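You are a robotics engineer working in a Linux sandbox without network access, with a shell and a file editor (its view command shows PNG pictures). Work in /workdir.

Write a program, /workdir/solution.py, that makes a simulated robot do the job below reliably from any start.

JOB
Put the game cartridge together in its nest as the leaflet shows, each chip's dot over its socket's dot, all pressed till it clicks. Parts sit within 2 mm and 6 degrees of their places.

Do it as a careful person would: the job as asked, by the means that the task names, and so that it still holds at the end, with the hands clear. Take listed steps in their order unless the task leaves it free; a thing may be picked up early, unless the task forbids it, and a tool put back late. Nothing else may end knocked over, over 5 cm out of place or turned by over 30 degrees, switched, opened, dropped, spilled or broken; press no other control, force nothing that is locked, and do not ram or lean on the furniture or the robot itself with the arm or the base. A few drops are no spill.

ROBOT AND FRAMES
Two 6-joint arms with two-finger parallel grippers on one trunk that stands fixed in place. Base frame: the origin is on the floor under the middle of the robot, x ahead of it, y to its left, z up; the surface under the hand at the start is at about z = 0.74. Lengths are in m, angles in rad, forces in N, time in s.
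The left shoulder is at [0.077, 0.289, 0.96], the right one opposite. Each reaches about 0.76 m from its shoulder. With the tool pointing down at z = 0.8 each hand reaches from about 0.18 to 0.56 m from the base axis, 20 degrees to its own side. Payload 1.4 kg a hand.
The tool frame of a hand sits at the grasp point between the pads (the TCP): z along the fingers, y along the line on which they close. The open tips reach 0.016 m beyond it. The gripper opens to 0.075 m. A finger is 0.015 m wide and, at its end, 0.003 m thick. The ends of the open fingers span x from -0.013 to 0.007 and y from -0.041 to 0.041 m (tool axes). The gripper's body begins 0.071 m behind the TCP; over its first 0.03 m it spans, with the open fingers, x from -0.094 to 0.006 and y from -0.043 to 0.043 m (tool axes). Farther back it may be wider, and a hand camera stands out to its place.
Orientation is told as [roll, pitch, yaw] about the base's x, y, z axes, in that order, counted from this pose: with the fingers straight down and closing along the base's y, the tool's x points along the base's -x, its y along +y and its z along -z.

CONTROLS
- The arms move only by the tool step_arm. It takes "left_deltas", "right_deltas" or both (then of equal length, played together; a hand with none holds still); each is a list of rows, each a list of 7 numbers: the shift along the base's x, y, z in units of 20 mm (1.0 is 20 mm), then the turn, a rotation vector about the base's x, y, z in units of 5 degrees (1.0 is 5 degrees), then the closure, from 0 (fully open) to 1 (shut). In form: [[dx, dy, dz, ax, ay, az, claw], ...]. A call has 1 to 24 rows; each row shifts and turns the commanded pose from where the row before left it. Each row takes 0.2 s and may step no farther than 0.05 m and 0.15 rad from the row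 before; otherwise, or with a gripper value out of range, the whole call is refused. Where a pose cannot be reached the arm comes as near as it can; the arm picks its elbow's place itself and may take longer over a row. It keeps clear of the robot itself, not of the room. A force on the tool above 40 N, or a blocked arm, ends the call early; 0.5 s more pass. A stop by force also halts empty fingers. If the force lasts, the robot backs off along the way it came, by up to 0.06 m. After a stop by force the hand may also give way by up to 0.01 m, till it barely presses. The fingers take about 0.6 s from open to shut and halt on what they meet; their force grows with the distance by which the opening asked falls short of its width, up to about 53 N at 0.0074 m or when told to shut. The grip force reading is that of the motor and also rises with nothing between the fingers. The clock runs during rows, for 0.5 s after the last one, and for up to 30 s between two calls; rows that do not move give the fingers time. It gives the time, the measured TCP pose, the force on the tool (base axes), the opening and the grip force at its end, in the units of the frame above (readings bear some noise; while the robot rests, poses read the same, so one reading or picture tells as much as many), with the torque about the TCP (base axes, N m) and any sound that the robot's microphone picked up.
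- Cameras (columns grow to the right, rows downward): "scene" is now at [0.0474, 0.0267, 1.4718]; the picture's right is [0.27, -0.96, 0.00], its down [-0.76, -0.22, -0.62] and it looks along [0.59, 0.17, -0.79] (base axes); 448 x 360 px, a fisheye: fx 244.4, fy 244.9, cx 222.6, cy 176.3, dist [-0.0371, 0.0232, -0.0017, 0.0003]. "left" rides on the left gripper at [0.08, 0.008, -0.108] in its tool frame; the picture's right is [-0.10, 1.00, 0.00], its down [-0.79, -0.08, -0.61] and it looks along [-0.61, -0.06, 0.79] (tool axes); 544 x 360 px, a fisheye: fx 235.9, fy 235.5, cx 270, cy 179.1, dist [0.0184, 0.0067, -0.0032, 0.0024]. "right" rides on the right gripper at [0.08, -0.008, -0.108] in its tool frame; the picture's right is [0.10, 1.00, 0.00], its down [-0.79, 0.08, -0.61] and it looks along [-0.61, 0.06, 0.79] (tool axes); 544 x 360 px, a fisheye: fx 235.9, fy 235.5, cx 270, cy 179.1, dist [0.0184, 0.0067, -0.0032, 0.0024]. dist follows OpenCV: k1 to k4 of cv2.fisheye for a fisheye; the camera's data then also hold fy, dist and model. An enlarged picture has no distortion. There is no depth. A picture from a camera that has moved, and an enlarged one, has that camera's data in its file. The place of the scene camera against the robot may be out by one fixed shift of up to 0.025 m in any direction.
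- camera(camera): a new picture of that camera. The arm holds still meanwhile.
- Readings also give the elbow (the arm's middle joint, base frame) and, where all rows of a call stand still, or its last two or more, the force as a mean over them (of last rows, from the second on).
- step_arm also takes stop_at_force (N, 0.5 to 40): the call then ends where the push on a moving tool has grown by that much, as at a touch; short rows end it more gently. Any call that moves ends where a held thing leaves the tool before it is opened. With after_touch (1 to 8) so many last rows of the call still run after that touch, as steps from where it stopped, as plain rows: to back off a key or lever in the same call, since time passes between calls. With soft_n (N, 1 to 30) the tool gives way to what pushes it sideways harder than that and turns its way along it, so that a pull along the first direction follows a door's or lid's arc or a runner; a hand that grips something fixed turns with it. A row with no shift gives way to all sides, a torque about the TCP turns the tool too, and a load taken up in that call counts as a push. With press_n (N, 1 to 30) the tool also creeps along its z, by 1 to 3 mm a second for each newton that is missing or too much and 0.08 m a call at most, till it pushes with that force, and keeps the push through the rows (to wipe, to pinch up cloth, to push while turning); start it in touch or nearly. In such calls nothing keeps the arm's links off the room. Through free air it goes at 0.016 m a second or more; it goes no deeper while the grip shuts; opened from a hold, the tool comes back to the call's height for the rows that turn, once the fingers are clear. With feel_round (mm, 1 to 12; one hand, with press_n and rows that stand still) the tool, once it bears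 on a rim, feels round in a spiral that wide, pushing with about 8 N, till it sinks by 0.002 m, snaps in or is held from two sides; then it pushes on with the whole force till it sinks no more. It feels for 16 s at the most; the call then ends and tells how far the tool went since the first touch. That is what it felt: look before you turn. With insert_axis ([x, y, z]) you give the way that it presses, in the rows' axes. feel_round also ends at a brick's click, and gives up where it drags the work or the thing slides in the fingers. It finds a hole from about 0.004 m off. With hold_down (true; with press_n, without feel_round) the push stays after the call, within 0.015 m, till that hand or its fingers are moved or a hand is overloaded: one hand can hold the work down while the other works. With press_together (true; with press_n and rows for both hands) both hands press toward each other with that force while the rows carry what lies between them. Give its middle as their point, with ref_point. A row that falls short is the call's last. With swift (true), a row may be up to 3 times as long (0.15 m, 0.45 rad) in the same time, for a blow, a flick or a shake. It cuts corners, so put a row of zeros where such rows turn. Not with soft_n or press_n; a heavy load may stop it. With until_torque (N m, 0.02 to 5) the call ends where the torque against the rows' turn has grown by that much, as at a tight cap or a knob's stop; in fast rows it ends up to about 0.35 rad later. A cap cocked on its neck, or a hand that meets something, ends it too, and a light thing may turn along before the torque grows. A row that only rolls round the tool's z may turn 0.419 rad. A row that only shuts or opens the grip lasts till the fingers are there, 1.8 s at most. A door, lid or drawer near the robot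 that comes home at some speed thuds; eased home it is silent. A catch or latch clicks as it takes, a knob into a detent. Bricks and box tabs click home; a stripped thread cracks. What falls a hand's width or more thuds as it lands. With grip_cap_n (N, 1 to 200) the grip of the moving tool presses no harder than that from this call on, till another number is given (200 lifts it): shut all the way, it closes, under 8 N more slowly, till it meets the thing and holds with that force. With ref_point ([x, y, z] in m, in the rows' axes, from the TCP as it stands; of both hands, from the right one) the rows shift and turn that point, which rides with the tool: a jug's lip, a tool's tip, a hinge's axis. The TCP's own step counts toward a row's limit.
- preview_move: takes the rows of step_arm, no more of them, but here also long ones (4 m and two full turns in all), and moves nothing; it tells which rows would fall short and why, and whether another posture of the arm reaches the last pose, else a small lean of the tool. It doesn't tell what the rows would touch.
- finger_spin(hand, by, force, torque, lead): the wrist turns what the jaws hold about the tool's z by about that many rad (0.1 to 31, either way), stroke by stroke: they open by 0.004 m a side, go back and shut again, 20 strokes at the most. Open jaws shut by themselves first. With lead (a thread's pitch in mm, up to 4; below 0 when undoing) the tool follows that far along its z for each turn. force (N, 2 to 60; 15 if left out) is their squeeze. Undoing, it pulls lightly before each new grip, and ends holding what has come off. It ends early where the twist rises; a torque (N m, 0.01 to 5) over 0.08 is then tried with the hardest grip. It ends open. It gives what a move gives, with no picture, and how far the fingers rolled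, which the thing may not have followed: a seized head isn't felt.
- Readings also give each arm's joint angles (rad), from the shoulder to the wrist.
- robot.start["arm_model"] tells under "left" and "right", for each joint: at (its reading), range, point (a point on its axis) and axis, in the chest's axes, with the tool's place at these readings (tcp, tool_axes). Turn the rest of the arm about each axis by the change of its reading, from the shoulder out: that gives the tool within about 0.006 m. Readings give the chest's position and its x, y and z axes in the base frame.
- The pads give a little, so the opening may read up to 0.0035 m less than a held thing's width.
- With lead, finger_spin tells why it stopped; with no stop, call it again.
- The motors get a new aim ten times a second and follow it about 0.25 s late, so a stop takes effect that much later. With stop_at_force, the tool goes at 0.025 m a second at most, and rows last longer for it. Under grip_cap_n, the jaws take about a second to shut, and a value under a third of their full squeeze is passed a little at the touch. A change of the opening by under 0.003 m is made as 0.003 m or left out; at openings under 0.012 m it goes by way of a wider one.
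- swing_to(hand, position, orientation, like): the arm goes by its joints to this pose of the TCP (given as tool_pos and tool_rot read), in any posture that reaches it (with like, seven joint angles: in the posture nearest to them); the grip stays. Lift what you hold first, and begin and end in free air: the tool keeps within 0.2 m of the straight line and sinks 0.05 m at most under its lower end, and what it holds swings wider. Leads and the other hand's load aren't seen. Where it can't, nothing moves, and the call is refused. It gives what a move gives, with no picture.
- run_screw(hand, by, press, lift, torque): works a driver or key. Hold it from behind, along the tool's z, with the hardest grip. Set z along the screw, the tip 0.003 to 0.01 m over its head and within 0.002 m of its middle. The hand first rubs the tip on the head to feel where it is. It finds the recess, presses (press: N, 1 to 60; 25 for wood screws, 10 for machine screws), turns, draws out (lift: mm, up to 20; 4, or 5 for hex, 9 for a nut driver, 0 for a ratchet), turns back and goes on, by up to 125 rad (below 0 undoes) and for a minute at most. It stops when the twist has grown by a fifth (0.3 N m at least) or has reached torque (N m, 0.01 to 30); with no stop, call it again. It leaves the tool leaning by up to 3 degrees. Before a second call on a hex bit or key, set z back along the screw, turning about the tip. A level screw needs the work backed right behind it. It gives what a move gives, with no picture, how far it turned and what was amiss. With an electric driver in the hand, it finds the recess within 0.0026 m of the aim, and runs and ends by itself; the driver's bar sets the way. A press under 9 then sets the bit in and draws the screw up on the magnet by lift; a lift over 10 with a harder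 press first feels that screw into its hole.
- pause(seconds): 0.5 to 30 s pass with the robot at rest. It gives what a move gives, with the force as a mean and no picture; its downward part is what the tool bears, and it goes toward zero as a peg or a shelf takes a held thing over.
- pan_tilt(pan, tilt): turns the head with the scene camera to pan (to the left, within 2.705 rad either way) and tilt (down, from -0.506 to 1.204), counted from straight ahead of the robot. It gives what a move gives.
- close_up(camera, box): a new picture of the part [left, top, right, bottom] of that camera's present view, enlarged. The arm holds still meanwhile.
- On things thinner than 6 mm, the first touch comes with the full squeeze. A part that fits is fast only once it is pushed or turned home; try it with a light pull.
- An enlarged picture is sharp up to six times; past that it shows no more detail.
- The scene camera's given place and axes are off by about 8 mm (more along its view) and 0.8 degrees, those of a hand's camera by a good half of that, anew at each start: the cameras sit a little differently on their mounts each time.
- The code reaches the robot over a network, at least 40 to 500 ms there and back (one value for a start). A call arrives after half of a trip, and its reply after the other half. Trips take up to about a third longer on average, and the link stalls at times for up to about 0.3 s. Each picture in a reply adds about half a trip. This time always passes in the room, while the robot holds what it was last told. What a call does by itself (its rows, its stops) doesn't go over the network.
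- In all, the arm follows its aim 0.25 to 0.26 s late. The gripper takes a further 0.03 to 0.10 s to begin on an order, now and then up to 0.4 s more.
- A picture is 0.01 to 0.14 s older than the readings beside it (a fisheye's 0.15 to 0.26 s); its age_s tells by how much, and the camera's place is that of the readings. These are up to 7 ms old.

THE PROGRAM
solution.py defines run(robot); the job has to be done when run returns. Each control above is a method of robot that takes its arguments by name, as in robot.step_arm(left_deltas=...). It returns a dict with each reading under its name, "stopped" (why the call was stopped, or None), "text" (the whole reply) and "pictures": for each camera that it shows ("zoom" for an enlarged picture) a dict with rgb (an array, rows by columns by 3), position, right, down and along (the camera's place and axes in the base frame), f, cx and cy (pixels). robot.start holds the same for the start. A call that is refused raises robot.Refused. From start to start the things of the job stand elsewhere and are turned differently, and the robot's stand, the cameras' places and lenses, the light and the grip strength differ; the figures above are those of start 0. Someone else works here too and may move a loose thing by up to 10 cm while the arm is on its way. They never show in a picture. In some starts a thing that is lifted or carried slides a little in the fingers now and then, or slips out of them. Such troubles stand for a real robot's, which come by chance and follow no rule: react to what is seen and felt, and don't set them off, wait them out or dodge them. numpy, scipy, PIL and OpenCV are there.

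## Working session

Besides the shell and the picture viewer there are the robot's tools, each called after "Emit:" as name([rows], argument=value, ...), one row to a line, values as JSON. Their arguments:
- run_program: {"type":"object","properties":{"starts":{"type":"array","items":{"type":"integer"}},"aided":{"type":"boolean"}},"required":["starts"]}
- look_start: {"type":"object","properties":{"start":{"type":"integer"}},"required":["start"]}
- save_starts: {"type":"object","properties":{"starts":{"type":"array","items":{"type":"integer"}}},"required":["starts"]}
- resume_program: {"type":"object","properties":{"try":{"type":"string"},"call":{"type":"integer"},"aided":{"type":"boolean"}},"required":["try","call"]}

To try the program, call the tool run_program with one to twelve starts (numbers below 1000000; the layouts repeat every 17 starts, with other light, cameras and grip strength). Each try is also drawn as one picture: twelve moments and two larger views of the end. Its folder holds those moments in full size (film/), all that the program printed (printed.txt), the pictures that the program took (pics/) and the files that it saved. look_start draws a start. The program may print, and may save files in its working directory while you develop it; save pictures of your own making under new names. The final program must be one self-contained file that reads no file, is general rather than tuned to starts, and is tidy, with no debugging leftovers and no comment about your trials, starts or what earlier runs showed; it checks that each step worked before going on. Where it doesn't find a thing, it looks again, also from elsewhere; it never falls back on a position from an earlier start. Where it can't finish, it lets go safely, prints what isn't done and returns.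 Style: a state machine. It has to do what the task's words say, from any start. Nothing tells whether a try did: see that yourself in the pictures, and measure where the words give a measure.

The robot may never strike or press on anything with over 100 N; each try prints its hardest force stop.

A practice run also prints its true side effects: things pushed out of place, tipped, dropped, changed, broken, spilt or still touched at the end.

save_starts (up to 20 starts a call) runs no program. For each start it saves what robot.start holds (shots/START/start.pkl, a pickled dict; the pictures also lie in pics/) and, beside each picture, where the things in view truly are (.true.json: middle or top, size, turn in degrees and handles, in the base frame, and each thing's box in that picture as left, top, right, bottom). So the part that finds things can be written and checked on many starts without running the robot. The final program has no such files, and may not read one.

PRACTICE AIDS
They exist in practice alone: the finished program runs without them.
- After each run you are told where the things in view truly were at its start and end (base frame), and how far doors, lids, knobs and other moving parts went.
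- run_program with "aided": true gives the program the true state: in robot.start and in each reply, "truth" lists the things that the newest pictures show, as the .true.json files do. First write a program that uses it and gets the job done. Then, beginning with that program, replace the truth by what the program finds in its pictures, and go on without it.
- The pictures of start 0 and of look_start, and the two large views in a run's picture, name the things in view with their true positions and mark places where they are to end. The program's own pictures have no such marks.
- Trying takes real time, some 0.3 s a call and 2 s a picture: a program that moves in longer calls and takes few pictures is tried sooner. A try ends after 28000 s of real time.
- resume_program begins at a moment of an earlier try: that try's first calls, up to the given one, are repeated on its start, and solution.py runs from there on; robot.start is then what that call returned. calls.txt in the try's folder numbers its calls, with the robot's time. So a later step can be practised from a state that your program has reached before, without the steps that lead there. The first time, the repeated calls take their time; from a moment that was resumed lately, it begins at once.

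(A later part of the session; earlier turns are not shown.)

```bash
cd /workdir && cat src/d_arm.py src/e_bench.py
```

```text
# ---------------------------------------------------------------- the arms

JOINTS = [0, 1, 3, 4, 5, 6]
WRIST = np.arange(6) >= 3
TCP_TO_TIPS = pose((0, 0, 16))
FULL_OPENING = 75.0
ROW_SHIFT, ROW_TURN, ROWS_PER_CALL = 45.0, 0.14, 24


class Chain:
    """An arm's kinematics in the robot's base frame, for many postures at once."""

    def __init__(self, start, side):
        model, chest = start["arm_model"][side], np.array(start["chest position"])
        self.zero = np.array(model["at"])[JOINTS]
        self.pivots = 1000 * (np.array(model["point"])[JOINTS] + chest)
        axes = np.array(model["axis"])[JOINTS]
        self.axes = axes / np.linalg.norm(axes, axis=1)[:, None]
        left, _, right = np.linalg.svd(np.array(model["tool_axes"]).T)
        self.tips = pose(1000 * (np.array(model["tcp"]) + chest), left @ right) @ TCP_TO_TIPS
        self.low, self.high = np.array(model["range"])[JOINTS].T + [[0.03], [-0.03]]
        self.low[2] = 0.36  # keeps the elbow bent
        self.high[0] = 1.12  # keeps the elbow off the trunk

    def forward(self, angles):
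        """The fingertips' poses and their Jacobians."""
        angles = np.asarray(angles)
        frame = np.broadcast_to(np.eye(4), angles.shape[:-1] + (4, 4))
        axes, pivots = [], []
        for k, (axis, pivot) in enumerate(zip(self.axes, self.pivots)):
            axes.append(frame[..., :3, :3] @ axis)
            pivots.append(frame[..., :3, :3] @ pivot + frame[..., :3, 3])
            spin = np.zeros((4, 4))
            spin[:3, :3], spin[:3, 3] = np.cross(np.eye(3), axis), np.cross(pivot, axis)
            angle = (angles[..., k] - self.zero[k])[..., None, None]
            frame = frame @ (np.eye(4) + np.sin(angle) * spin + (1 - np.cos(angle)) * spin @ spin)
        frame = frame @ self.tips
        axes, pivots = np.stack(axes, -2), np.stack(pivots, -2)
        columns = np.concatenate([np.cross(axes, frame[..., None, :3, 3] - pivots), axes], -1)
        return frame, np.swapaxes(columns, -1, -2)

    def first_guess(self, goals):
        def bearing(vectors):
            return np.arctan2(vectors[..., 1], vectors[..., 0])

        def wrapped(angle):
            return (angle + np.pi) % (2 * np.pi) - np.pi

        upright = np.array([0, 0.7, 1.4, 0.9, np.pi / 2, 0])
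        frame, jacobian = self.forward(upright)
        swing = wrapped(bearing(goals[:, :3, 3] - self.pivots[0]) - bearing(frame[:3, 3] - self.pivots[0]))
        roll = wrapped(bearing(goals[:, :3, 1]) - bearing(frame[:3, 1]) - swing)
        angles = np.tile(upright, (len(goals), 1))
        angles[:, 0], angles[:, 5] = swing * jacobian[5, 0], roll * jacobian[5, 5]
        return angles

    def solve(self, goals, offsets, angles=None):
        """Joint readings for the goals, given the joints' offsets, and whether each is reached."""
        angles = self.first_guess(goals) if angles is None else angles
        scale = np.array([1, 1, 1, 200, 200, 200])
        for _ in range(25):
            frames, jacobians = self.forward(angles + offsets)
            turn = np.cross(frames[:, :3, :3], goals[:, :3, :3], axis=1).sum(2) / 2
            errors = np.c_[goals[:, :3, 3] - frames[:, :3, 3], turn] * scale
            if np.abs(errors).max() < 0.01:
                break
            transposed = np.swapaxes(jacobians, 1, 2) * scale
            normal = transposed @ np.swapaxes(transposed, 1, 2) + 20 * np.eye(6)
            steps = np.linalg.solve(normal, transposed @ errors[..., None])[..., 0]
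            steps /= np.maximum(1, np.abs(steps).max(1, keepdims=True) / 0.4)
            angles = np.clip(angles + steps, self.low, self.high)
        return angles, np.abs(errors).max(1) < 0.5


def by_sense(table, way):
    return np.where(way > 0, table[1], table[0])


class Arm:
    """One arm: where its fingertips truly are, and how to move its soft, sticky joints.

    A Kalman filter holds the errors of the six joint readings and of the base's place
    on the tray (x, y, z, yaw); every picture of known things corrects them.
    """

    # Per joint; where there are two rows, the first is for turning backward.
    USUAL_LAG = np.array([[-7, -26, -11, -14, -11, -11], [7, 17, 9, 7, 11, 10]]) / 1000
    BREAKAWAY = np.array([[0, -15, 0, 0, 0, 0], [0, 5, 0, 0, 0, 0]]) / 1000
    LEAST_STEP = np.array([[4, 25, 7, 7, 4.5, 6], [4, 13, 7, 7, 4.5, 6]]) / 1000
    STEP_SCATTER = np.array([[1.5, 7, 3.5, 3, 2, 2], [1.5, 3.5, 3.5, 3, 2, 2]]) / 1000
    LAG_SCATTER = np.array([3, 6, 6, 5, 3, 3]) / 1000
    STIFFNESS = np.array([80, 80, 80, 40, 10, 10]) * 1000

    def __init__(self, robot, side):
        self.robot, self.side, self.chain = robot, side, Chain(robot.start, side)
        self.read(robot.start)
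        self.aim, self.aim_doubt = self.angles, spread(3, 0.7)
        self.closure = 0.0
        self.lag = self.USUAL_LAG.copy()
        self.base = pose((0, 0, -MAT_HEIGHT))
        self.errors = np.zeros(10)
        self.doubt = np.diag(np.r_[0.015, 0.02, 0.02, 0.04, 0.04, 0.04, 20, 20, 8, 0.02] ** 2)
        self.seen_at = self.angles
        self.camera = None
        self.emptied = False
        self.snaps = self.pops = 0

    def read(self, reading):
        """The tool's pose is read more finely than the joints, so it refines their angles."""
        roll, pitch, yaw = np.diag(reading[self.side + "_tool_rot"])
        tool = pose(1000 * np.array(reading[self.side + "_tool_pos"]),
                    rotation(yaw) @ rotation(pitch) @ rotation(roll) @ DOWN)
        coarse = np.array(reading[self.side + "_joint angles"])[JOINTS]
        frame, jacobian = self.chain.forward(coarse)
        self.reading = reading
        self.angles = coarse + np.linalg.lstsq(jacobian, gap(tool @ TCP_TO_TIPS, frame), rcond=1e-4)[0]

    @property
    def opening(self):
        return 1000 * self.reading[self.side + "_gripper_width"]

    def footing(self):
        return pose(self.errors[6:9], rotation((0, 0, self.errors[9]))) @ self.base

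    def tips_and_jacobian(self):
        frame, jacobian = self.chain.forward(self.angles + self.errors[:6])
        footing = self.footing()
        return footing @ frame, np.kron(np.eye(2), footing[:3, :3]) @ jacobian

    @property
    def tips(self):
        return self.tips_and_jacobian()[0]

    def solve(self, goals, angles=None):
        return self.chain.solve(inverse(self.footing()) @ np.array(goals), self.errors[:6], angles)

    # The filter

    def sensitivity(self):
        tips, jacobian = self.tips_and_jacobian()
        swing = np.r_[np.cross((0, 0, 1), tips[:3, 3] - self.errors[6:9]), 0, 0, 1]
        return np.c_[jacobian, np.eye(6)[:, :3], swing]

    def expect(self):
        """The covariance of the fingertips' pose, grown by the way since the last picture."""
        way = np.abs(self.angles - self.seen_at)
        self.seen_at = self.angles
        self.doubt[:6, :6] += np.diag(0.0017 ** 2 + (0.008 * way) ** 2 + (0.005 * np.linalg.norm(way)) ** 2)
        sensitivity = self.sensitivity()
        return sensitivity @ self.doubt @ sensitivity.T

    def correct(self, tips, information):
        sensitivity = self.sensitivity()
        shared = self.doubt @ sensitivity.T
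        expected = sensitivity @ shared
        for _ in range(3):
            self.errors += shared @ np.linalg.solve(expected, gap(tips, self.tips))
        self.doubt -= shared @ np.linalg.solve(np.eye(6) + information @ expected, information) @ shared.T
        self.doubt = (self.doubt + self.doubt.T) / 2

    # Motion

    def send(self, rows, **options):
        self.read(self.robot.step_arm(**{self.side + "_deltas": np.array(rows).tolist()}, **options))
        heard = " ".join(line for line in self.reading["text"].splitlines() if line.startswith("heard"))
        self.snaps += heard.count("snap") + heard.count("click")
        self.pops += heard.count("pop")
        self.emptied |= "left the tool" in (self.reading["stopped"] or "")

    def play(self, aims, rest=1, **options):
        """Leads the joints' aims through the given postures, a row or more for each."""
        rows = []
        for aim in list(aims) + [aims[-1]] * rest:
            for count in itertools.count(1):
                frames = self.chain.forward(np.linspace(self.aim, aim, count + 1))[0] @ inverse(TCP_TO_TIPS)
                steps = np.array([gap(after, before) for before, after in zip(frames, frames[1:])])
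                if (np.linalg.norm(steps.reshape(-1, 2, 3), axis=2) < (ROW_SHIFT, ROW_TURN)).all():
                    break
            rows += [np.r_[step[:3] / 20, step[3:] / (5 * DEG), self.closure] for step in steps]
            self.aim = aim
        for first in range(0, len(rows), ROWS_PER_CALL):
            self.send(rows[first:first + ROWS_PER_CALL], **options)
            if self.reading["stopped"] or "out of reach" in self.reading["text"]:
                self.aim, self.aim_doubt, self.lag = self.angles, spread(8, 1.5), self.USUAL_LAG.copy()
                return False
        return True

    def follow(self, postures, free=True):
        """Takes the joints through the postures, leading each by what friction holds it back.

        A longer way begins with a row that only takes up this slack, so that all joints start together.
        """
        origin = self.angles
        way = np.diff(np.vstack([origin, postures]), axis=0)
        turning = np.abs(way) > 1e-4
        aims = postures + np.where(turning, by_sense(self.lag, way), self.lag.mean(0))
        if len(aims) > 1:
            aims[0] += by_sense(self.BREAKAWAY, way[0]) * (way.sum(0) * np.sign(way[0]) > 0.012)
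            aims = np.vstack([aims[0] - way[0], aims])
        done = self.play(aims)
        if done and free:
            self.learn_lag(self.angles - origin, way[-1] * turning[-1], way.sum(0))
        return done

    def learn_aim(self, turned, last_way):
        """The motors' true aim is not told. The joints that turned show it by how far they trail."""
        frame, jacobian = self.chain.forward(self.angles)
        effect = np.linalg.pinv(jacobian)
        effect[:, 3:] = effect[:, 3:] @ frame[:3, :3]
        shared = self.aim_doubt @ effect[turned].T
        gain = shared @ np.linalg.inv(effect[turned] @ shared + np.diag(self.LAG_SCATTER[turned] ** 2))
        surprise = self.aim - self.angles - by_sense(self.lag, last_way)
        self.aim = self.aim - effect @ gain @ surprise[turned]
        self.aim_doubt += spread(0.05, 0.01) - gain @ shared.T

    def learn_lag(self, moved, last_way, whole_way):
        self.learn_aim((np.abs(moved) > 0.006) & (moved * last_way > 0), last_way)
        for joint in np.flatnonzero(last_way):
            sense = int(last_way[joint] > 0)
            if abs(moved[joint]) > 0.003:
                surprise = np.clip((self.aim - self.angles)[joint] - self.lag[sense, joint], -0.015, 0.015)
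                self.lag[:, joint] += 0.1 * surprise
                self.lag[sense, joint] += 0.2 * surprise
            elif abs(whole_way[joint]) > 0.99 * self.LEAST_STEP[sense, joint]:
                self.lag[:, joint] += 0.1 * self.USUAL_LAG[sense, joint]
                self.lag[sense, joint] += 0.2 * self.USUAL_LAG[sense, joint]
        self.lag = np.clip(self.lag, self.USUAL_LAG - 0.018, self.USUAL_LAG + 0.018)

    def way_to(self, goal, end, speed):
        """Postures up to the end: along a straight line, or, for a swing, at its height."""
        start, origin = self.angles, self.tips
        way = gap(goal, origin)
        count = int(np.ceil(max(1, np.linalg.norm(way[:3]) / (0.2 * speed), 1.25 * np.abs(end - start).max() / ROW_TURN)))
        shares = np.r_[np.arange(1, count), count - 0.25, count][:, None] / count
        postures, line = start + shares * (end - start), origin[:3, 3] + shares * way[:3]
        frames = self.footing() @ self.chain.forward(postures + self.errors[:6])[0]
        frames[:, :3, 3] = line
        straight, reached = self.solve(frames, postures)
        if reached.all() and np.linalg.norm(way[3:]) < 0.3:
            return straight
        lifting = np.array([0, 1, 0, -1, 0, 0])
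        for _ in range(3):
            frames, jacobians = self.chain.forward(postures + self.errors[:6])
            short = line[:, 2] - (self.footing() @ frames)[:, 2, 3]
            postures = postures + np.outer(short / (jacobians[:, 2] @ lifting), lifting)
        return np.clip(postures, self.chain.low, self.chain.high)

    def move(self, goal, speed=150, free=True):
        """Tells whether the hand got to the goal. If it is stopped, it goes back the way it came."""
        (end,), (reached,) = self.solve([goal])
        if not reached:
            return False
        postures = np.vstack([self.angles, self.way_to(goal, end, speed)])
        if self.follow(postures[1:], free):
            return True
        if not self.emptied:
            self.follow(postures[np.abs(postures - self.angles).sum(1).argmin()::-1])
        return False

    def best_step(self, wanted, tolerance):
        """The joints' step that best makes a small shift and turn, and the scaled error that it leaves.

        A sticky joint makes no step below its least one, but for the wrist's, which overshoot and come back.
        """
        weighted, target = tolerance @ self.tips_and_jacobian()[1], tolerance @ wanted
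        best_cost, best = np.inf, None
        for chosen in list(itertools.product((False, True), repeat=6))[1:]:
            moving, step = np.array(chosen), np.zeros(6)
            step[moving] = np.linalg.lstsq(weighted[:, moving], target, rcond=None)[0]
            step = np.sign(step) * np.maximum(np.abs(step), by_sense(self.LEAST_STEP, step)) * ~WRIST
            step[moving & WRIST] = np.linalg.lstsq(weighted[:, moving & WRIST], target - weighted @ step, rcond=None)[0]
            scatter = weighted * by_sense(self.STEP_SCATTER, step) * moving
            cost = ((weighted @ step - target) ** 2).sum() + (scatter ** 2).sum()
            if cost < best_cost:
                best_cost, best = cost, step
        return best, np.linalg.norm(weighted @ best - target)

    def nudge(self, step):
        goal = np.clip(self.angles + step, self.chain.low, self.chain.high)
        least = by_sense(self.LEAST_STEP, step)
        overshoot = (step + 1.5 * np.sign(step) * least) * (np.abs(step) < least)
        if overshoot.any() and not self.follow((self.angles + overshoot)[None]):
            return False
        return self.follow(np.where(step, goal, self.angles)[None])

    def slant(self):
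        """How the fingertips shift and turn for each mm that the shoulder alone lifts them."""
        column = self.tips_and_jacobian()[1][:, 1]
        return column / column[2]

    def sink(self, depth):
        """Down by the shoulder alone, which lets no other joint's friction spoil the way."""
        step = np.eye(6)[1] * -depth / self.tips_and_jacobian()[1][2, 1]
        first = self.angles + np.where(step > 0, self.lag[1], self.lag.mean(0))
        return self.play([first + share * step for share in (0.4, 0.6, 0.8, 1)])
< truncated lines 296-369 >
..., 2.6), 3.1, 1.5, (4.3, 0.7)),
        Part("lock chip", chip_shape(6.5, 20.1, 8, 4.11, 7.75), (8.2, 20.1, CHIP_HEIGHT),
             PADS[2], level(-13, -11.5, 2.6, 90), 3.1, 1.5, (4.3, 0.7)),
        Part("coin cell", cell_shape(), (19.6, 19.6, 3.1), CELL_POST, level(13, -28, 2.8), 3.6, 2.4, (3.4, 0.55),
             turns=12),
        Part("tin shield", shield_shape(), (18.1, 20.05, 5.1), SHIELD_BLOCK, level(-14, -30.5, 1.6), 2.8, 1.4,
             (4.4, 0.7), turns=2, grip_offsets=(0, -2, 2)),
        Part("front shell", front_shape(), (58, 100, 12), None, level(0, 0, 13.8), 3.8, 2.2, (7.5, 1.2),
             grip_offsets=(0, -18, 18)),
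    ]


class Bench:
    """The tray and its parts, and the looking that keeps their places up to date."""

    def __init__(self, robot):
        self.robot, self.tray, self.parts = robot, tray_shape(), make_parts()
        self.back_shape, self.back_pose = back_shape(), np.eye(4)
        self.arms = [Arm(robot, side) for side in ("left", "right")]
        self.head = None

    @property
    def snaps(self):
        return sum(arm.snaps for arm in self.arms)

    @property
    def pops(self):
        return sum(arm.pops for arm in self.arms)

    def seat_of(self, part):
        """The part's place in the cartridge; of several like turns, the one nearest to how it lies."""
        board, shell = self.parts[0], self.parts[-1]
        seat = (self.back_pose if part in (board, shell) else board.pose) @ part.seat
        return max((seat @ level(0, 0, 0, 360 * k / part.turns) for k in range(part.turns)),
                   key=lambda turned: turned[:3, 0] @ part.pose[:3, 0])

    def solids(self, without=None):
        placed = [part for part in self.parts if part.pose is not None and part is not without]
        return [(self.tray, np.eye(4)), (self.back_shape, self.back_pose)] + [(part.shape, part.pose) for part in placed]

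    def edges_of(self, view, shape, frame):
        edges = view.unhidden(shape, frame, self.solids())
        return Shape().include(edges, chosen=view.clear(view.project(edges.points)))

    def landmarks(self, view):
        edges = view.unhidden(mat_shape(view.camera[:3, 3]).include(self.tray), np.eye(4), self.solids())
        edges.include(view.unhidden(self.back_shape, self.back_pose, self.solids()))
        for part in self.parts:
            if part.measured:
                edges.include(view.unhidden(part.shape, part.pose, self.solids()))
        return edges

    def enlarge(self, camera, box):
        return self.robot.close_up(camera=camera, box=box)["pictures"]["zoom"]

    # The head's camera

    def head_view(self, point, half_width):
        """An enlarged picture around a point on the tray."""
        lens = self.robot.start["pictures"]["scene"]
        ray = carry(inverse(self.head), point)
        off_axis = np.hypot(ray[0], ray[1]) + 1e-9
        middle = np.array([lens["cx"], lens["cy"]]) + lens["f"] * np.arctan2(off_axis, ray[2]) * ray[:2] / off_axis
        half = lens["f"] * half_width / np.linalg.norm(ray)
        middle = np.clip(middle, half, np.array(lens["rgb"].shape[1::-1]) - half)
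        return View(self.enlarge("scene", np.r_[middle - half, middle + half].round().astype(int).tolist()), self.head)

    def find_tray(self, pan):
        self.robot.pan_tilt(pan=pan, tilt=1.08)
        picture = self.enlarge("scene", [114, 70, 334, 290])
        given = camera_pose(picture)
        ahead = given[:3, 3] + given[:3, 2] * (MAT_HEIGHT - given[2, 3]) / given[2, 2]
        view = View(picture, inverse(pose(ahead)) @ given)
        edges = view.unhidden(back_shape().include(self.tray), np.eye(4), self.solids())
        guesses = view.search(edges, [level(0, 0, 0, yaw) for yaw in range(-44, 45, 2)], 260, 2.5)
        fits = [view.fit(edges, np.zeros(3), spread((400, 400, 20), (1, 1, 40)), guess) for guess in guesses]
        self.head = inverse(max(fits, key=lambda fit: fit.matched).motion) @ view.camera
        view = self.head_view((-25, -45, 0), 135)
        self.register(view, np.zeros(3), spread(15, 1.5))
        self.head = view.camera
        seen = given @ inverse(self.head)
        for arm in self.arms:
            arm.base = inverse(level(seen[0, 3], seen[1, 3], MAT_HEIGHT, yaw_of(seen)))
        return view.registered

    def search_tray(self, part):
        """Poses at which the head's camera sees something like the part: the likeliest first."""
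        if part.radius > 40:
            middles, reach, cell = [(-55, 0, 0)], np.array([190, 290]), 2.2
        else:
            middles, reach, cell = itertools.product((-135, 30), (-210, -70, 70, 210), [0]), np.array([90, 80]), 0.9
        found = []
        for middle in middles:
            view = self.head_view(middle, reach.max() + 20)
            self.mask_others(view, part)
            found += self.seek(view, part, middle, reach, cell)
        return [place for place, fit in sorted(found, key=lambda entry: -entry[1].matched) if fit.quality > 0.4]

    def mask_others(self, view, part):
        """Leaves the small parts out of the search for another part."""
        corners = np.array(list(itertools.product((-0.5, 0.5), (-0.5, 0.5), (0, 1))))
        for other in self.parts[1:-1]:
            if other is not part:
                view.cover(carry(pose(other.likely_at) if other.pose is None else other.pose, corners * other.size), 1)

    # The hands' cameras

    def register(self, view, centre, doubt):
        """Corrects the view's camera so that the known things lie where it shows them."""
        edges = self.landmarks(view)
        pixels, size = view.project(edges.points), view.rgb.shape[0]
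        edges = Shape().include(edges, chosen=(np.abs(pixels - size / 2) < 0.6 * size).all(1))
        inside = Shape().include(edges, chosen=view.clear(view.project(edges.points)))
        fit, rich = view.fit(edges, centre, doubt), len(inside.points) > 80
        for slack, good_enough in (0, 0.7 if np.trace(doubt) < 4 else 2), (4, 0.6 * rich), (12, 0.55 * rich):
            if fit.quality < good_enough:
                wider = doubt + spread(slack, slack / 4)
                reach, rise, yaw = np.sqrt([wider[0, 0] + wider[1, 1], wider[2, 2], wider[5, 5]])
                guesses = [twist(np.array([0, 0, z, 0, 0, a]), centre)
                           for z in steps_within(2 * rise, 5) for a in steps_within(2 * yaw, 0.03)]
                for guess in view.search(inside, guesses, 6 + 3 * reach, 1.0 if reach < 10 else 1.5):
                    other = view.fit(edges, centre, wider, guess, (14, 10, 7, 5, 4, 3, 2, 2))
                    fit = other if other.matched > fit.matched else fit
        view.registered = fit.quality > 0.45 and (rich or np.trace(doubt) < UNSURE)
        if view.registered:
            view.camera = inverse(fit.motion) @ view.camera
        return fit

    def calibrate(self, arm):
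        """Finds where the hand's camera sits, from the fingers in its picture."""
        picture, upright = self.enlarge(arm.side, NEAR_BOX), pose(axes=DOWN)
        view = View(picture, upright @ inverse(arm.chain.forward(arm.angles)[0]) @ camera_pose(picture))
        edges = Shape().include(fingers_shape(arm.opening), upright)
        guesses = view.search(edges, [pose((0, 0, z)) for z in range(-16, 17, 4)], 22, 0.7)
        fit = max((view.fit(edges, np.zeros(3), spread(8, 0.5), guess) for guess in guesses),
                  key=lambda fit: fit.matched)
        note("mount", fit.quality)
        if fit.quality > 0.6:
            arm.camera = upright @ inverse(fit.motion) @ view.camera

    def look(self, arm, box=NEAR_BOX):
        """A picture from the hand, which corrects the hand's place if it shows known things."""
        doubt = arm.expect()
        if box is NEAR_BOX and np.trace(doubt) > UNSURE:
            self.look(arm, WIDE_BOX)
            doubt = arm.expect()
        tips = arm.tips
        view = View(self.enlarge(arm.side, box), tips @ arm.camera)
        for side, heights in itertools.product((-1, 1), ((-0.3, 27), (27, 85))):
            view.cover(carry(tips, finger_corners(side, arm.opening, heights)))
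        view.cover(carry(tips, list(itertools.product((7, -90), (-65, 65), (-80, -100)))))
        self.carry_along(arm)
        fit = self.register(view, tips[:3, 3], doubt)
        if view.registered:
            arm.correct(view.camera @ inverse(arm.camera), fit.information)
            self.carry_along(arm)
        return view

    def carry_along(self, arm):
        for part in self.parts:
            if part.hand is arm:
                part.pose = arm.tips @ part.in_hand

    def refit(self, view, part, doubt):
        """Corrects a part's pose within the doubt. Tells how well it then matches the picture."""
        fit = view.fit(self.edges_of(view, part.shape, part.pose), part.top, doubt)
        if fit.quality > 0.4:
            part.pose = fit.motion @ part.pose
        return fit.quality

    def follow_cartridge(self, view):
        """The back shell has some play in the nest, and takes the fitted parts with it."""
        fitted = [part for part in self.parts if part.seated]
        edges = self.edges_of(view, self.back_shape, self.back_pose)
        for part in fitted:
            edges.include(self.edges_of(view, part.shape, part.pose))
        middle, play = self.parts[0].seat[:3, 3], spread((0.5, 0.5, 0.01), (0.01, 0.01, 0.4))
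        cartridge = view.fit(edges, middle, play)
        nest = view.fit(self.edges_of(view, self.tray, np.eye(4)), middle, play)
        if min(nest.matched, cartridge.matched) > 80:
            shift = inverse(nest.motion) @ cartridge.motion
            view.camera = inverse(nest.motion) @ view.camera
            self.back_pose = shift @ self.back_pose
            for part in fitted:
                part.pose = shift @ part.pose
        note("back", nest.matched, cartridge.matched, gap(self.back_pose, np.eye(4))[[0, 1, 5]] * U[[0, 1, 5]])

    def lies_in_seat(self, view, part):
        """Whether the part lies inside its seat's rim. If so, its pose is corrected."""
        seat, before = self.seat_of(part), part.pose
        play = 0.1 if part.clicked else 0.3
        fits = []
        for height in 0, part.catch, part.rim:
            part.pose = raised(seat, height)
            edges = self.edges_of(view, part.shape, part.pose)
            fits.append((view.fit(edges, part.top, spread((play, play, 1.5), (1, 1, 1))), part.pose))
        best, start = max(fits, key=lambda entry: entry[0].quality)
        turns = [twist(np.r_[0, 0, 0, 0, 0, yaw * DEG], part.top) for yaw in range(-15, 16, 5)]
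        for guess in [] if part.clicked else view.search(edges, turns, 9, 0.6):
            other = view.fit(edges, part.top, spread((5, 5, 1), (3, 3, 8)), guess)
            if other.quality > best.quality + 0.15:
                best, start = other, part.pose
        offset = gap(best.motion @ start, seat)
        note("rest", best.quality, offset * U, part.clicked)
        inside = (best.quality > 0.45 and np.hypot(*offset[:2]) < 1.3 and offset[2] < part.rim
                  and np.hypot(*offset[3:5]) < 7 * DEG and (abs(offset[5]) < 5 * DEG or part.is_round))
        part.pose = best.motion @ start if inside else before
        return inside

    def levels_near(self, point, reach, without):
        """The heights of what a part could lie on near this point."""
        inside = np.minimum(point[:2] - MAT_LOW, MAT_HIGH - point[:2]).min()
        heights = {height for height, near in ((0, inside > -reach), (TABLE, inside < reach)) if near}
        for shape, place in self.solids(without):
            local = carry(inverse(place), point)[:2]
            near = (np.maximum(shape.boxes[:, 0, :2] - local, local - shape.boxes[:, 1, :2]) < reach).all(1)
            heights |= set(np.round(place[2, 3] + shape.boxes[near, 1, 2], 1))
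        return sorted(height for height in heights if height < 30)

    def find_near(self, view, part, point, reach):
        """The part's pose near a point and how well it matches: level, unless a tilt fits far better."""
        point = np.array(point, float)
        found = []
        for height in thinned(self.levels_near(point, reach, part), 2.5):
            found += self.seek(view, part, np.r_[point[:2], height], reach, 0.6 if part.radius < 40 else 1.0)
        found.sort(key=lambda entry: -entry[1].matched)
        if not found:
            return None, 0.0
        for (place, fit), holder in itertools.product(found, PADS + (BOARD_FOAM, CELL_POST, SHIELD_BLOCK)):
            if np.linalg.norm(place[:3, 3] - holder) < 5 and fit.matched > 0.75 * found[0][1].matched and fit.quality > 0.5:
                return self.lay_on(view, part, place, holder[2])
        place = found[0][0]
        heights = self.levels_near(place[:3, 3], part.radius, part)
        place, quality = max((self.lay_on(view, part, place, height) for height in heights), key=lambda entry: entry[1])
        if len(heights) > 1:
            loose = [self.settle(view, part, start, spread((3, 3, 2), (6, 6, 5)), (12, 9, 7, 5, 4, 3, 2, 2))
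                     for start, _ in found[:4]]
            tilted, gain = max(loose, key=lambda entry: entry[1])
            note("tilted", quality, gain, tilt_of(tilted), tilted[:3, 3])
            if gain > quality + 0.12:
                return tilted, gain
        return place, quality

    def lay_on(self, view, part, place, height):
        """The pose and match of the part if it lies level at this height, on the same line of sight."""
        top, eye = carry(place, (0, 0, part.size[2])), view.camera[:3, 3]
        top = eye + (top - eye) * (height + part.size[2] - eye[2]) / (top[2] - eye[2])
        return self.settle(view, part, level(*top[:2], height, yaw_of(place)), spread((2, 2, 0.05), (0.05, 0.05, 3)))

    def settle(self, view, part, place, doubt, reaches=(5, 4, 3, 2, 2)):
        edges = view.unhidden(part.shape, place, [(part.shape, place)])
        fit = view.fit(edges, carry(place, (0, 0, part.size[2])), doubt, reaches=reaches)
        return fit.motion @ place, fit.matched / max(fit.seen, 0.6 * len(edges.points))

    def seek(self, view, part, point, reach, cell):
        """Poses of a level part near a point, turned any way, with their fits: the best first."""
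        frame = pose(point)
        edges = Shape().include(part.shape, frame)
        step = min(6, np.degrees(2.5 * cell / (part.size[1] / 2)))
        guesses = [frame @ level(0, 0, 0, yaw) @ inverse(frame) for yaw in np.arange(0, 360 / part.turns, step)]
        found = []
        for guess in view.search(edges, guesses, reach, cell, 4):
            place = guess @ frame
            fit = view.fit(view.unhidden(part.shape, place, [(part.shape, place)]), place[:3, 3],
                           spread((3, 3, 0.3), (0.3, 0.3, 5)), reaches=(5, 4, 3, 2, 2))
            found.append((fit.motion @ place, fit))
        return sorted(found, key=lambda entry: -entry[1].matched)
```

```bash
cd /workdir && sed -n 290,310p src/d_arm.py; sed -n 1,66p src/e_bench.py; cat src/f_plan.py
```

```text
    def sink(self, depth):
        """Down by the shoulder alone, which lets no other joint's friction spoil the way."""
        step = np.eye(6)[1] * -depth / self.tips_and_jacobian()[1][2, 1]
        first = self.angles + np.where(step > 0, self.lag[1], self.lag.mean(0))
        return self.play([first + share * step for share in (0.4, 0.6, 0.8, 1)])

    def push(self, force):
        """Bears straight down, by the joints' stiffness, with about this force (N)."""
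        jacobian = self.tips_and_jacobian()[1]
        self.doubt[:6, :6] += np.eye(6) * (0.0001 * force) ** 2
        return self.play([self.angles + self.lag.mean(0) - force * jacobian[2] / self.STIFFNESS], 2)

    def set_opening(self, opening, **options):
        self.closure = float(np.clip(1 - opening / FULL_OPENING, 0, 1))
        self.play([self.aim], **options)


# ---------------------------------------------------------------- what stands where

NEAR_BOX, WIDE_BOX = [180, 55, 360, 235], [130, 0, 410, 280]
UNSURE = 6.0 ** 2


def steps_within(limit, step):
    count = min(3, round(limit / step))
    return step * np.arange(-count, count + 1)


def thinned(heights, step):
    kept = []
    for height in heights:
        if not kept or height > kept[-1] + step:
            kept.append(height)
    return kept


class Trouble(Exception):
    """A step did not work."""


class Part:
    """A part of the cartridge, and what is known of its place.

    On its way down it meets its seat's rim at the height `rim` above the seat; once inside, it is
    let go at the height `catch`, and then pressed home. It looks the same at so many `turns`.
    The pads reach `depth` (a value and its tolerance) below its top.
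    """

    def __init__(self, name, shape, size, holder, seat, rim, catch, depth, turns=1, grip_offsets=(0,)):
        self.name, self.shape, self.size = name, shape, np.array(size)
        self.seat, self.rim, self.catch, self.turns = seat, rim, catch, turns
        (self.grip_depth, self.grip_play), self.grip_offsets = depth, grip_offsets
        self.likely_at = holder
        self.pose = None
        self.measured = False
        self.hand = self.in_hand = None
        self.clicked = self.seated = False

    @property
    def top(self):
        return carry(self.pose, (0, 0, self.size[2]))

    @property
    def radius(self):
        return np.hypot(*self.size[:2]) / 2

    @property
    def is_round(self):
        return self.turns > 4


def make_parts():
    """The parts in the leaflet's order. Seats are on the board, but for its own and the shell's."""
    return [
        Part("board", board_shape(), (51, 90, 1.6), BOARD_FOAM, level(0, 0, 11.5), 5.0, 3.5, (2.7, 0.55)),
        Part("game chip", chip_shape(13.86, 40.4, 16, 7.89, 17.92, 31.77), (15.8, 40.4, CHIP_HEIGHT),
             PADS[0], level(13.5, 8, 2.6), 3.1, 1.5, (4.3, 0.7)),
        Part("save chip", chip_shape(13.86, 30.3, 12, 7.89, 12.83, 21.63), (15.8, 30.3, CHIP_HEIGHT),
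             PADS[1], level(-13.5, 13, 2.6), 3.1, 1.5, (4.3, 0.7)),
        Part("lock chip", chip_shape(6.5, 20.1, 8, 4.11, 7.75), (8.2, 20.1, CHIP_HEIGHT),
             PADS[2], level(-13, -11.5, 2.6, 90), 3.1, 1.5, (4.3, 0.7)),
        Part("coin cell", cell_shape(), (19.6, 19.6, 3.1), CELL_POST, level(13, -28, 2.8), 3.6, 2.4, (3.4, 0.55),
             turns=12),
# ---------------------------------------------------------------- choosing grips and ways

PITCHES = range(-20, 46, 5)
TRAVEL_HEIGHT = 42.0
RELAY_COST = 3.0


def tips_on(point, yaw_deg, pitch_deg, depth, most_ahead=np.inf):
    """The hand that reaches the depth below a point, with the dipped part of its pads round it.

    Leaning pads dip with one corner; that lies at most so far ahead of the point.
    """
    x, height = np.mgrid[-16:PAD_HALF_WIDTH:0.2, -PAD_REACH:12:0.2].reshape(2, -1)
    outline = x > np.minimum(-PAD_HALF_WIDTH, finger_section(0)[0] - 0.842 * height)
    pad = carry(hand_pose((0, 0, 0), 0, pitch_deg), np.c_[x, 0 * x, -height][outline])
    corner = pad[pad[:, 2].argmin()]
    middle = pad[pad[:, 2] < corner[2] + depth, 0].mean()
    if abs(pitch_deg) > 7:
        middle = np.clip(middle, corner[0] - most_ahead, corner[0] + most_ahead)
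    return level(*point, yaw_deg) @ hand_pose((-middle, 0, -corner[2] - depth), 0, pitch_deg)


def hand_points(opening):
    """Points on the fingers, the gripper's body, the wrist and the camera."""
    points = []
    for side, height in itertools.product((-1, 1), (-PAD_REACH, 0, 2, 4, 7, 11, 18, 27, 50)):
        back, inner, outer = finger_section(max(height, 0))
        for x in np.linspace(back, FINGER_FRONT, 7 if height < 12 else 3):
            points += [(x, side * (opening / 2 + y), -height) for y in (inner, outer)]
    points += itertools.product((-94, -44, 6), (-55, 0, 55), (-87, -130))
    points += itertools.product((-85, -5), (-35, 35), (-190, -260))
    points += itertools.product((65, 105), (-30, 30), (-100, -135))
    return np.array(points)


class Grip:
    """A way for one arm to hold a part: the fingertips' pose in the part's frame."""

    def __init__(self, arm, tips, width, cost=0.0):
        self.arm, self.tips, self.width, self.cost = arm, tips, width, cost


def grip_on(part):
    """The grip that the part is held with, if it is."""
    return part.hand and Grip(part.hand, inverse(part.in_hand), part.hand.opening)


class Planner:
    def __init__(self, bench):
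        self.bench = bench
        self.failed_poses = []

    def grips(self, part):
        """Leaning pads reach deeper, where there is room, since they hold with a corner."""
        grips = []
        for yaw, pitch, offset in itertools.product((0, 90, 180, 270), PITCHES, part.grip_offsets):
            width = part.size[1 - yaw // 90 % 2]
            if width > FULL_OPENING - 12:
                continue
            middle = carry(level(0, 0, part.size[2], yaw), (offset, 0, 0))
            full = part.grip_depth + min(abs(pitch) / 20, 1.4 if part.is_round else 0.8)
            cost = (pitch / 25) ** 2 + abs(offset) / 15 + (width < 12) + 0.6 * (part.is_round and abs(pitch) > 7)
            for depth in {full, min(part.grip_depth, 5.0)}:
                tips = tips_on(middle, yaw, pitch, depth, 3 if part.is_round else np.inf)
                grips += [Grip(arm, tips, width, cost + 1.5 * (depth < full)) for arm in self.bench.arms]
        return grips

    def blocked(self, frames, opening, part=None, margin=0.3):
        """Whether the hand, at each of these poses, would meet something other than the part."""
        points = hand_points(opening) @ np.swapaxes(frames[:, :3, :3], 1, 2) + frames[:, None, :3, 3]
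        x, y, z = np.moveaxis(points, 2, 0)
        over_mat = ((points[..., :2] > MAT_LOW) & (points[..., :2] < MAT_HIGH)).all(2)
        hit = z < np.where(over_mat, 0, TABLE) - 1.8
        hit |= (x > LEAFLET_FOOT + LEAFLET_LEAN * z - 6 - 3 * margin) & (np.abs(y) < 220) & (z < 270)
        for shape, place in self.bench.solids(without=part):
            local = carry(inverse(place), points)
            for low, high in shape.boxes:
                hit |= ((local > low - margin) & (local < high + (margin, margin, -0.3))).all(2)
        return hit.any(1)

    def crowding(self, frames, opening, part):
        """What it costs to work close to other things; infinite where the hand does not fit."""
        return np.where(self.blocked(frames, opening, part), np.inf, self.blocked(frames, opening, part, 2.2) * 0.7)

    def room(self, tips, width, part, give=0.0):
        """By how much the fingers can open around a part, if the hand may give way aside by this share of it."""
        def fits(room):
            frames = np.array([tips @ pose((0, side * give * room, 0)) for side in (-1, 0, 1)])
            return not self.blocked(frames, width + room, part, 0.5 if give else 1).all()

        return max([3.5] + [room for room in (5, 7, 10) if fits(room)])

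    def strain(self, arm, frames):
        """What it costs the arm to work at each of these poses; infinite out of its reach."""
        cost = np.zeros(len(frames))
        for height in 0, 20:
            angles, reached = arm.solve(raised(frames, height))
            room = np.minimum(angles - arm.chain.low, arm.chain.high - angles) / (0.15, 0.15, 0.45, 0.15, 0.15, 0.15)
            across_chest = np.clip((angles[:, :2] - (0.82, 1.08)) / 0.1, 0, 1).prod(1)
            cost += np.where(reached, 1.2 * (np.maximum(0, 1 - room) ** 2).sum(1) + 2 * across_chest, np.inf)
        for failed in (frame for other, frame in self.failed_poses if other is arm):
            near = np.linalg.norm(frames[:, :2, 3] - failed[:2, 3], axis=1) < 25
            cost += 0.6 * near * ((frames[:, :3, :3] * failed[:3, :3]).sum((1, 2)) > 1 + 2 * np.cos(12 * DEG))
        return cost

    def costs(self, part, grips, places):
        """For each grip and each place of the part: the cost, and which of its like turns is meant."""
        turned = np.array([[place @ level(0, 0, 0, 360 * k / part.turns) for k in range(part.turns)] for place in places])
        costs = np.zeros((len(grips), len(places), part.turns))
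        for arm, width in {(grip.arm, grip.width) for grip in grips}:
            chosen = [k for k, grip in enumerate(grips) if (grip.arm, grip.width) == (arm, width)]
            frames = np.array([turned @ grips[k].tips for k in chosen]).reshape(-1, 4, 4)
            cost = self.strain(arm, frames)
            open_to = np.flatnonzero(np.isfinite(cost))
            cost[open_to] += self.crowding(frames[open_to], width + 3.5, part)
            costs[chosen] = cost.reshape(len(chosen), len(places), part.turns)
        costs += np.array([grip.cost for grip in grips])[:, None, None] / 2
        return costs.min(2), turned[np.arange(len(places)), costs.argmin(2)]

    def relay_places(self, part):
        """Level places, turned every way, where the part may be put down to be taken anew."""
        others = [carry(place, box) for shape, place in self.bench.solids(without=part)
                  for low, high in shape.boxes for box in [list(itertools.product(*zip(low, high)))]]
        low, high = np.min(others, 1)[:, :2], np.max(others, 1)[:, :2]
        room = part.radius + 6
        spots = [(x, y, 0) for x, y in itertools.product((-120, -75), range(-175, 176, 35))
                 if np.linalg.norm(np.maximum(0, np.maximum(low - (x, y), (x, y) - high)), axis=1).min() > max(room, 28)]
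        spots = sorted(spots, key=lambda spot: np.linalg.norm(spot))[:6]
        if part.size[2] == CHIP_HEIGHT:
            taken = [other.likely_at if other.pose is None else other.pose[:3, 3]
                     for other in self.bench.parts if other is not part]
            spots += [pad for pad in PADS if all(
                point is None or np.linalg.norm(np.subtract(point, pad)[:2]) > 45 for point in taken)]
        return [level(*spot, yaw) for spot in spots for yaw in range(0, 360 // part.turns, 30)]

    def resting_place(self, part, held):
        """A free place that the hand can bring the part to."""
        costs, poses = self.costs(part, [held], self.relay_places(part))
        if not np.isfinite(costs.min()):
            raise Trouble("there is no free place in reach")
        return poses[0, costs.argmin()]

    def route(self, part, seat, held=None):
        """The first leg of the best way to the seat: a grip, the part's pose in it, and where it goes."""
        grips = self.grips(part) + ([held] if held else [])
        places = [part.pose, seat]
        for widen in False, True:
            if widen:
                places += self.relay_places(part)
            costs, poses = self.costs(part, grips, places)
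            if held:
                costs[:, 0] = np.inf
                costs[-1, 0] = 0
            legs = (costs[:, :, None] + costs[:, None]).min(0)
            detour = np.array([np.linalg.norm(place[:3, 3] - part.pose[:3, 3]) / 400 for place in places])
            rest = np.full(len(places), np.inf)
            for _ in range(3):
                rest[1] = 0
                rest = RELAY_COST + detour + (legs + rest).min(1)
            rest[:2] = np.inf, 0
            totals = costs[:, :1] + costs + rest
            if totals.min() < RELAY_COST + 1:
                break
        if not np.isfinite(totals.min()):
            raise Trouble("no arm can bring it to its seat")
        grip, place = np.unravel_index(totals.argmin(), totals.shape)
        chosen = grips[grip]
        if chosen is not held and part.pose[2, 3] < 1:
            # On the bare mat the pads reach no deeper than the part's foot.
            chosen.tips = raised(chosen.tips, max(0, -0.2 - carry(chosen.tips, hand_points(0))[:, 2].min()))
        return chosen, poses[grip, 0], poses[grip, place], place == 1

    def viewpoint(self, point, height, arms, avoid_yaws=()):
        """One of the arms (the first by choice) and a pose from which its camera sees the point."""
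        choices = list(itertools.product(range(-120, 121, 30), range(-15, 46, 10)))
        frames = np.array([hand_pose(np.add(point, (0, 0, height)), *choice) @ pose((-0.25 * height, 0, 0))
                           for choice in choices])
        barred = self.blocked(frames, FULL_OPENING)
        costs = np.array([self.strain(arm, frames) + np.where(barred, np.inf, rank) + [
            (pitch / 20) ** 2 + abs(yaw - yaw_of(arm.tips)) / 200 + 3 * any(abs(yaw - other) < 50 for other in avoid_yaws)
            for yaw, pitch in choices] for rank, arm in enumerate(arms)])
        if not np.isfinite(costs.min()):
            raise Trouble("no hand gets there to look")
        arm, choice = np.unravel_index(costs.argmin(), costs.shape)
        return arms[arm], frames[choice]

    def pressing_pose(self, part, seat, arms):
        """One of the arms (the first by choice) and a pose with its shut fingers on the seated part."""
        choices = list(itertools.product(range(-180, 180, 15), PITCHES))
        frames = np.array([tips_on(carry(seat, (0, 0, part.size[2])), *choice, 0.3) for choice in choices])
        crowding = self.crowding(frames, 0, part)
        costs = np.array([self.strain(arm, frames) + crowding + 3 * rank + [
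            (pitch / 20) ** 2 + abs(yaw - yaw_of(arm.tips)) / 200 for yaw, pitch in choices]
            for rank, arm in enumerate(arms)])
        if not np.isfinite(costs.min()):
            raise Trouble("no hand gets there to press")
        arm, choice = np.unravel_index(costs.argmin(), costs.shape)
        return arms[arm], frames[choice]
```

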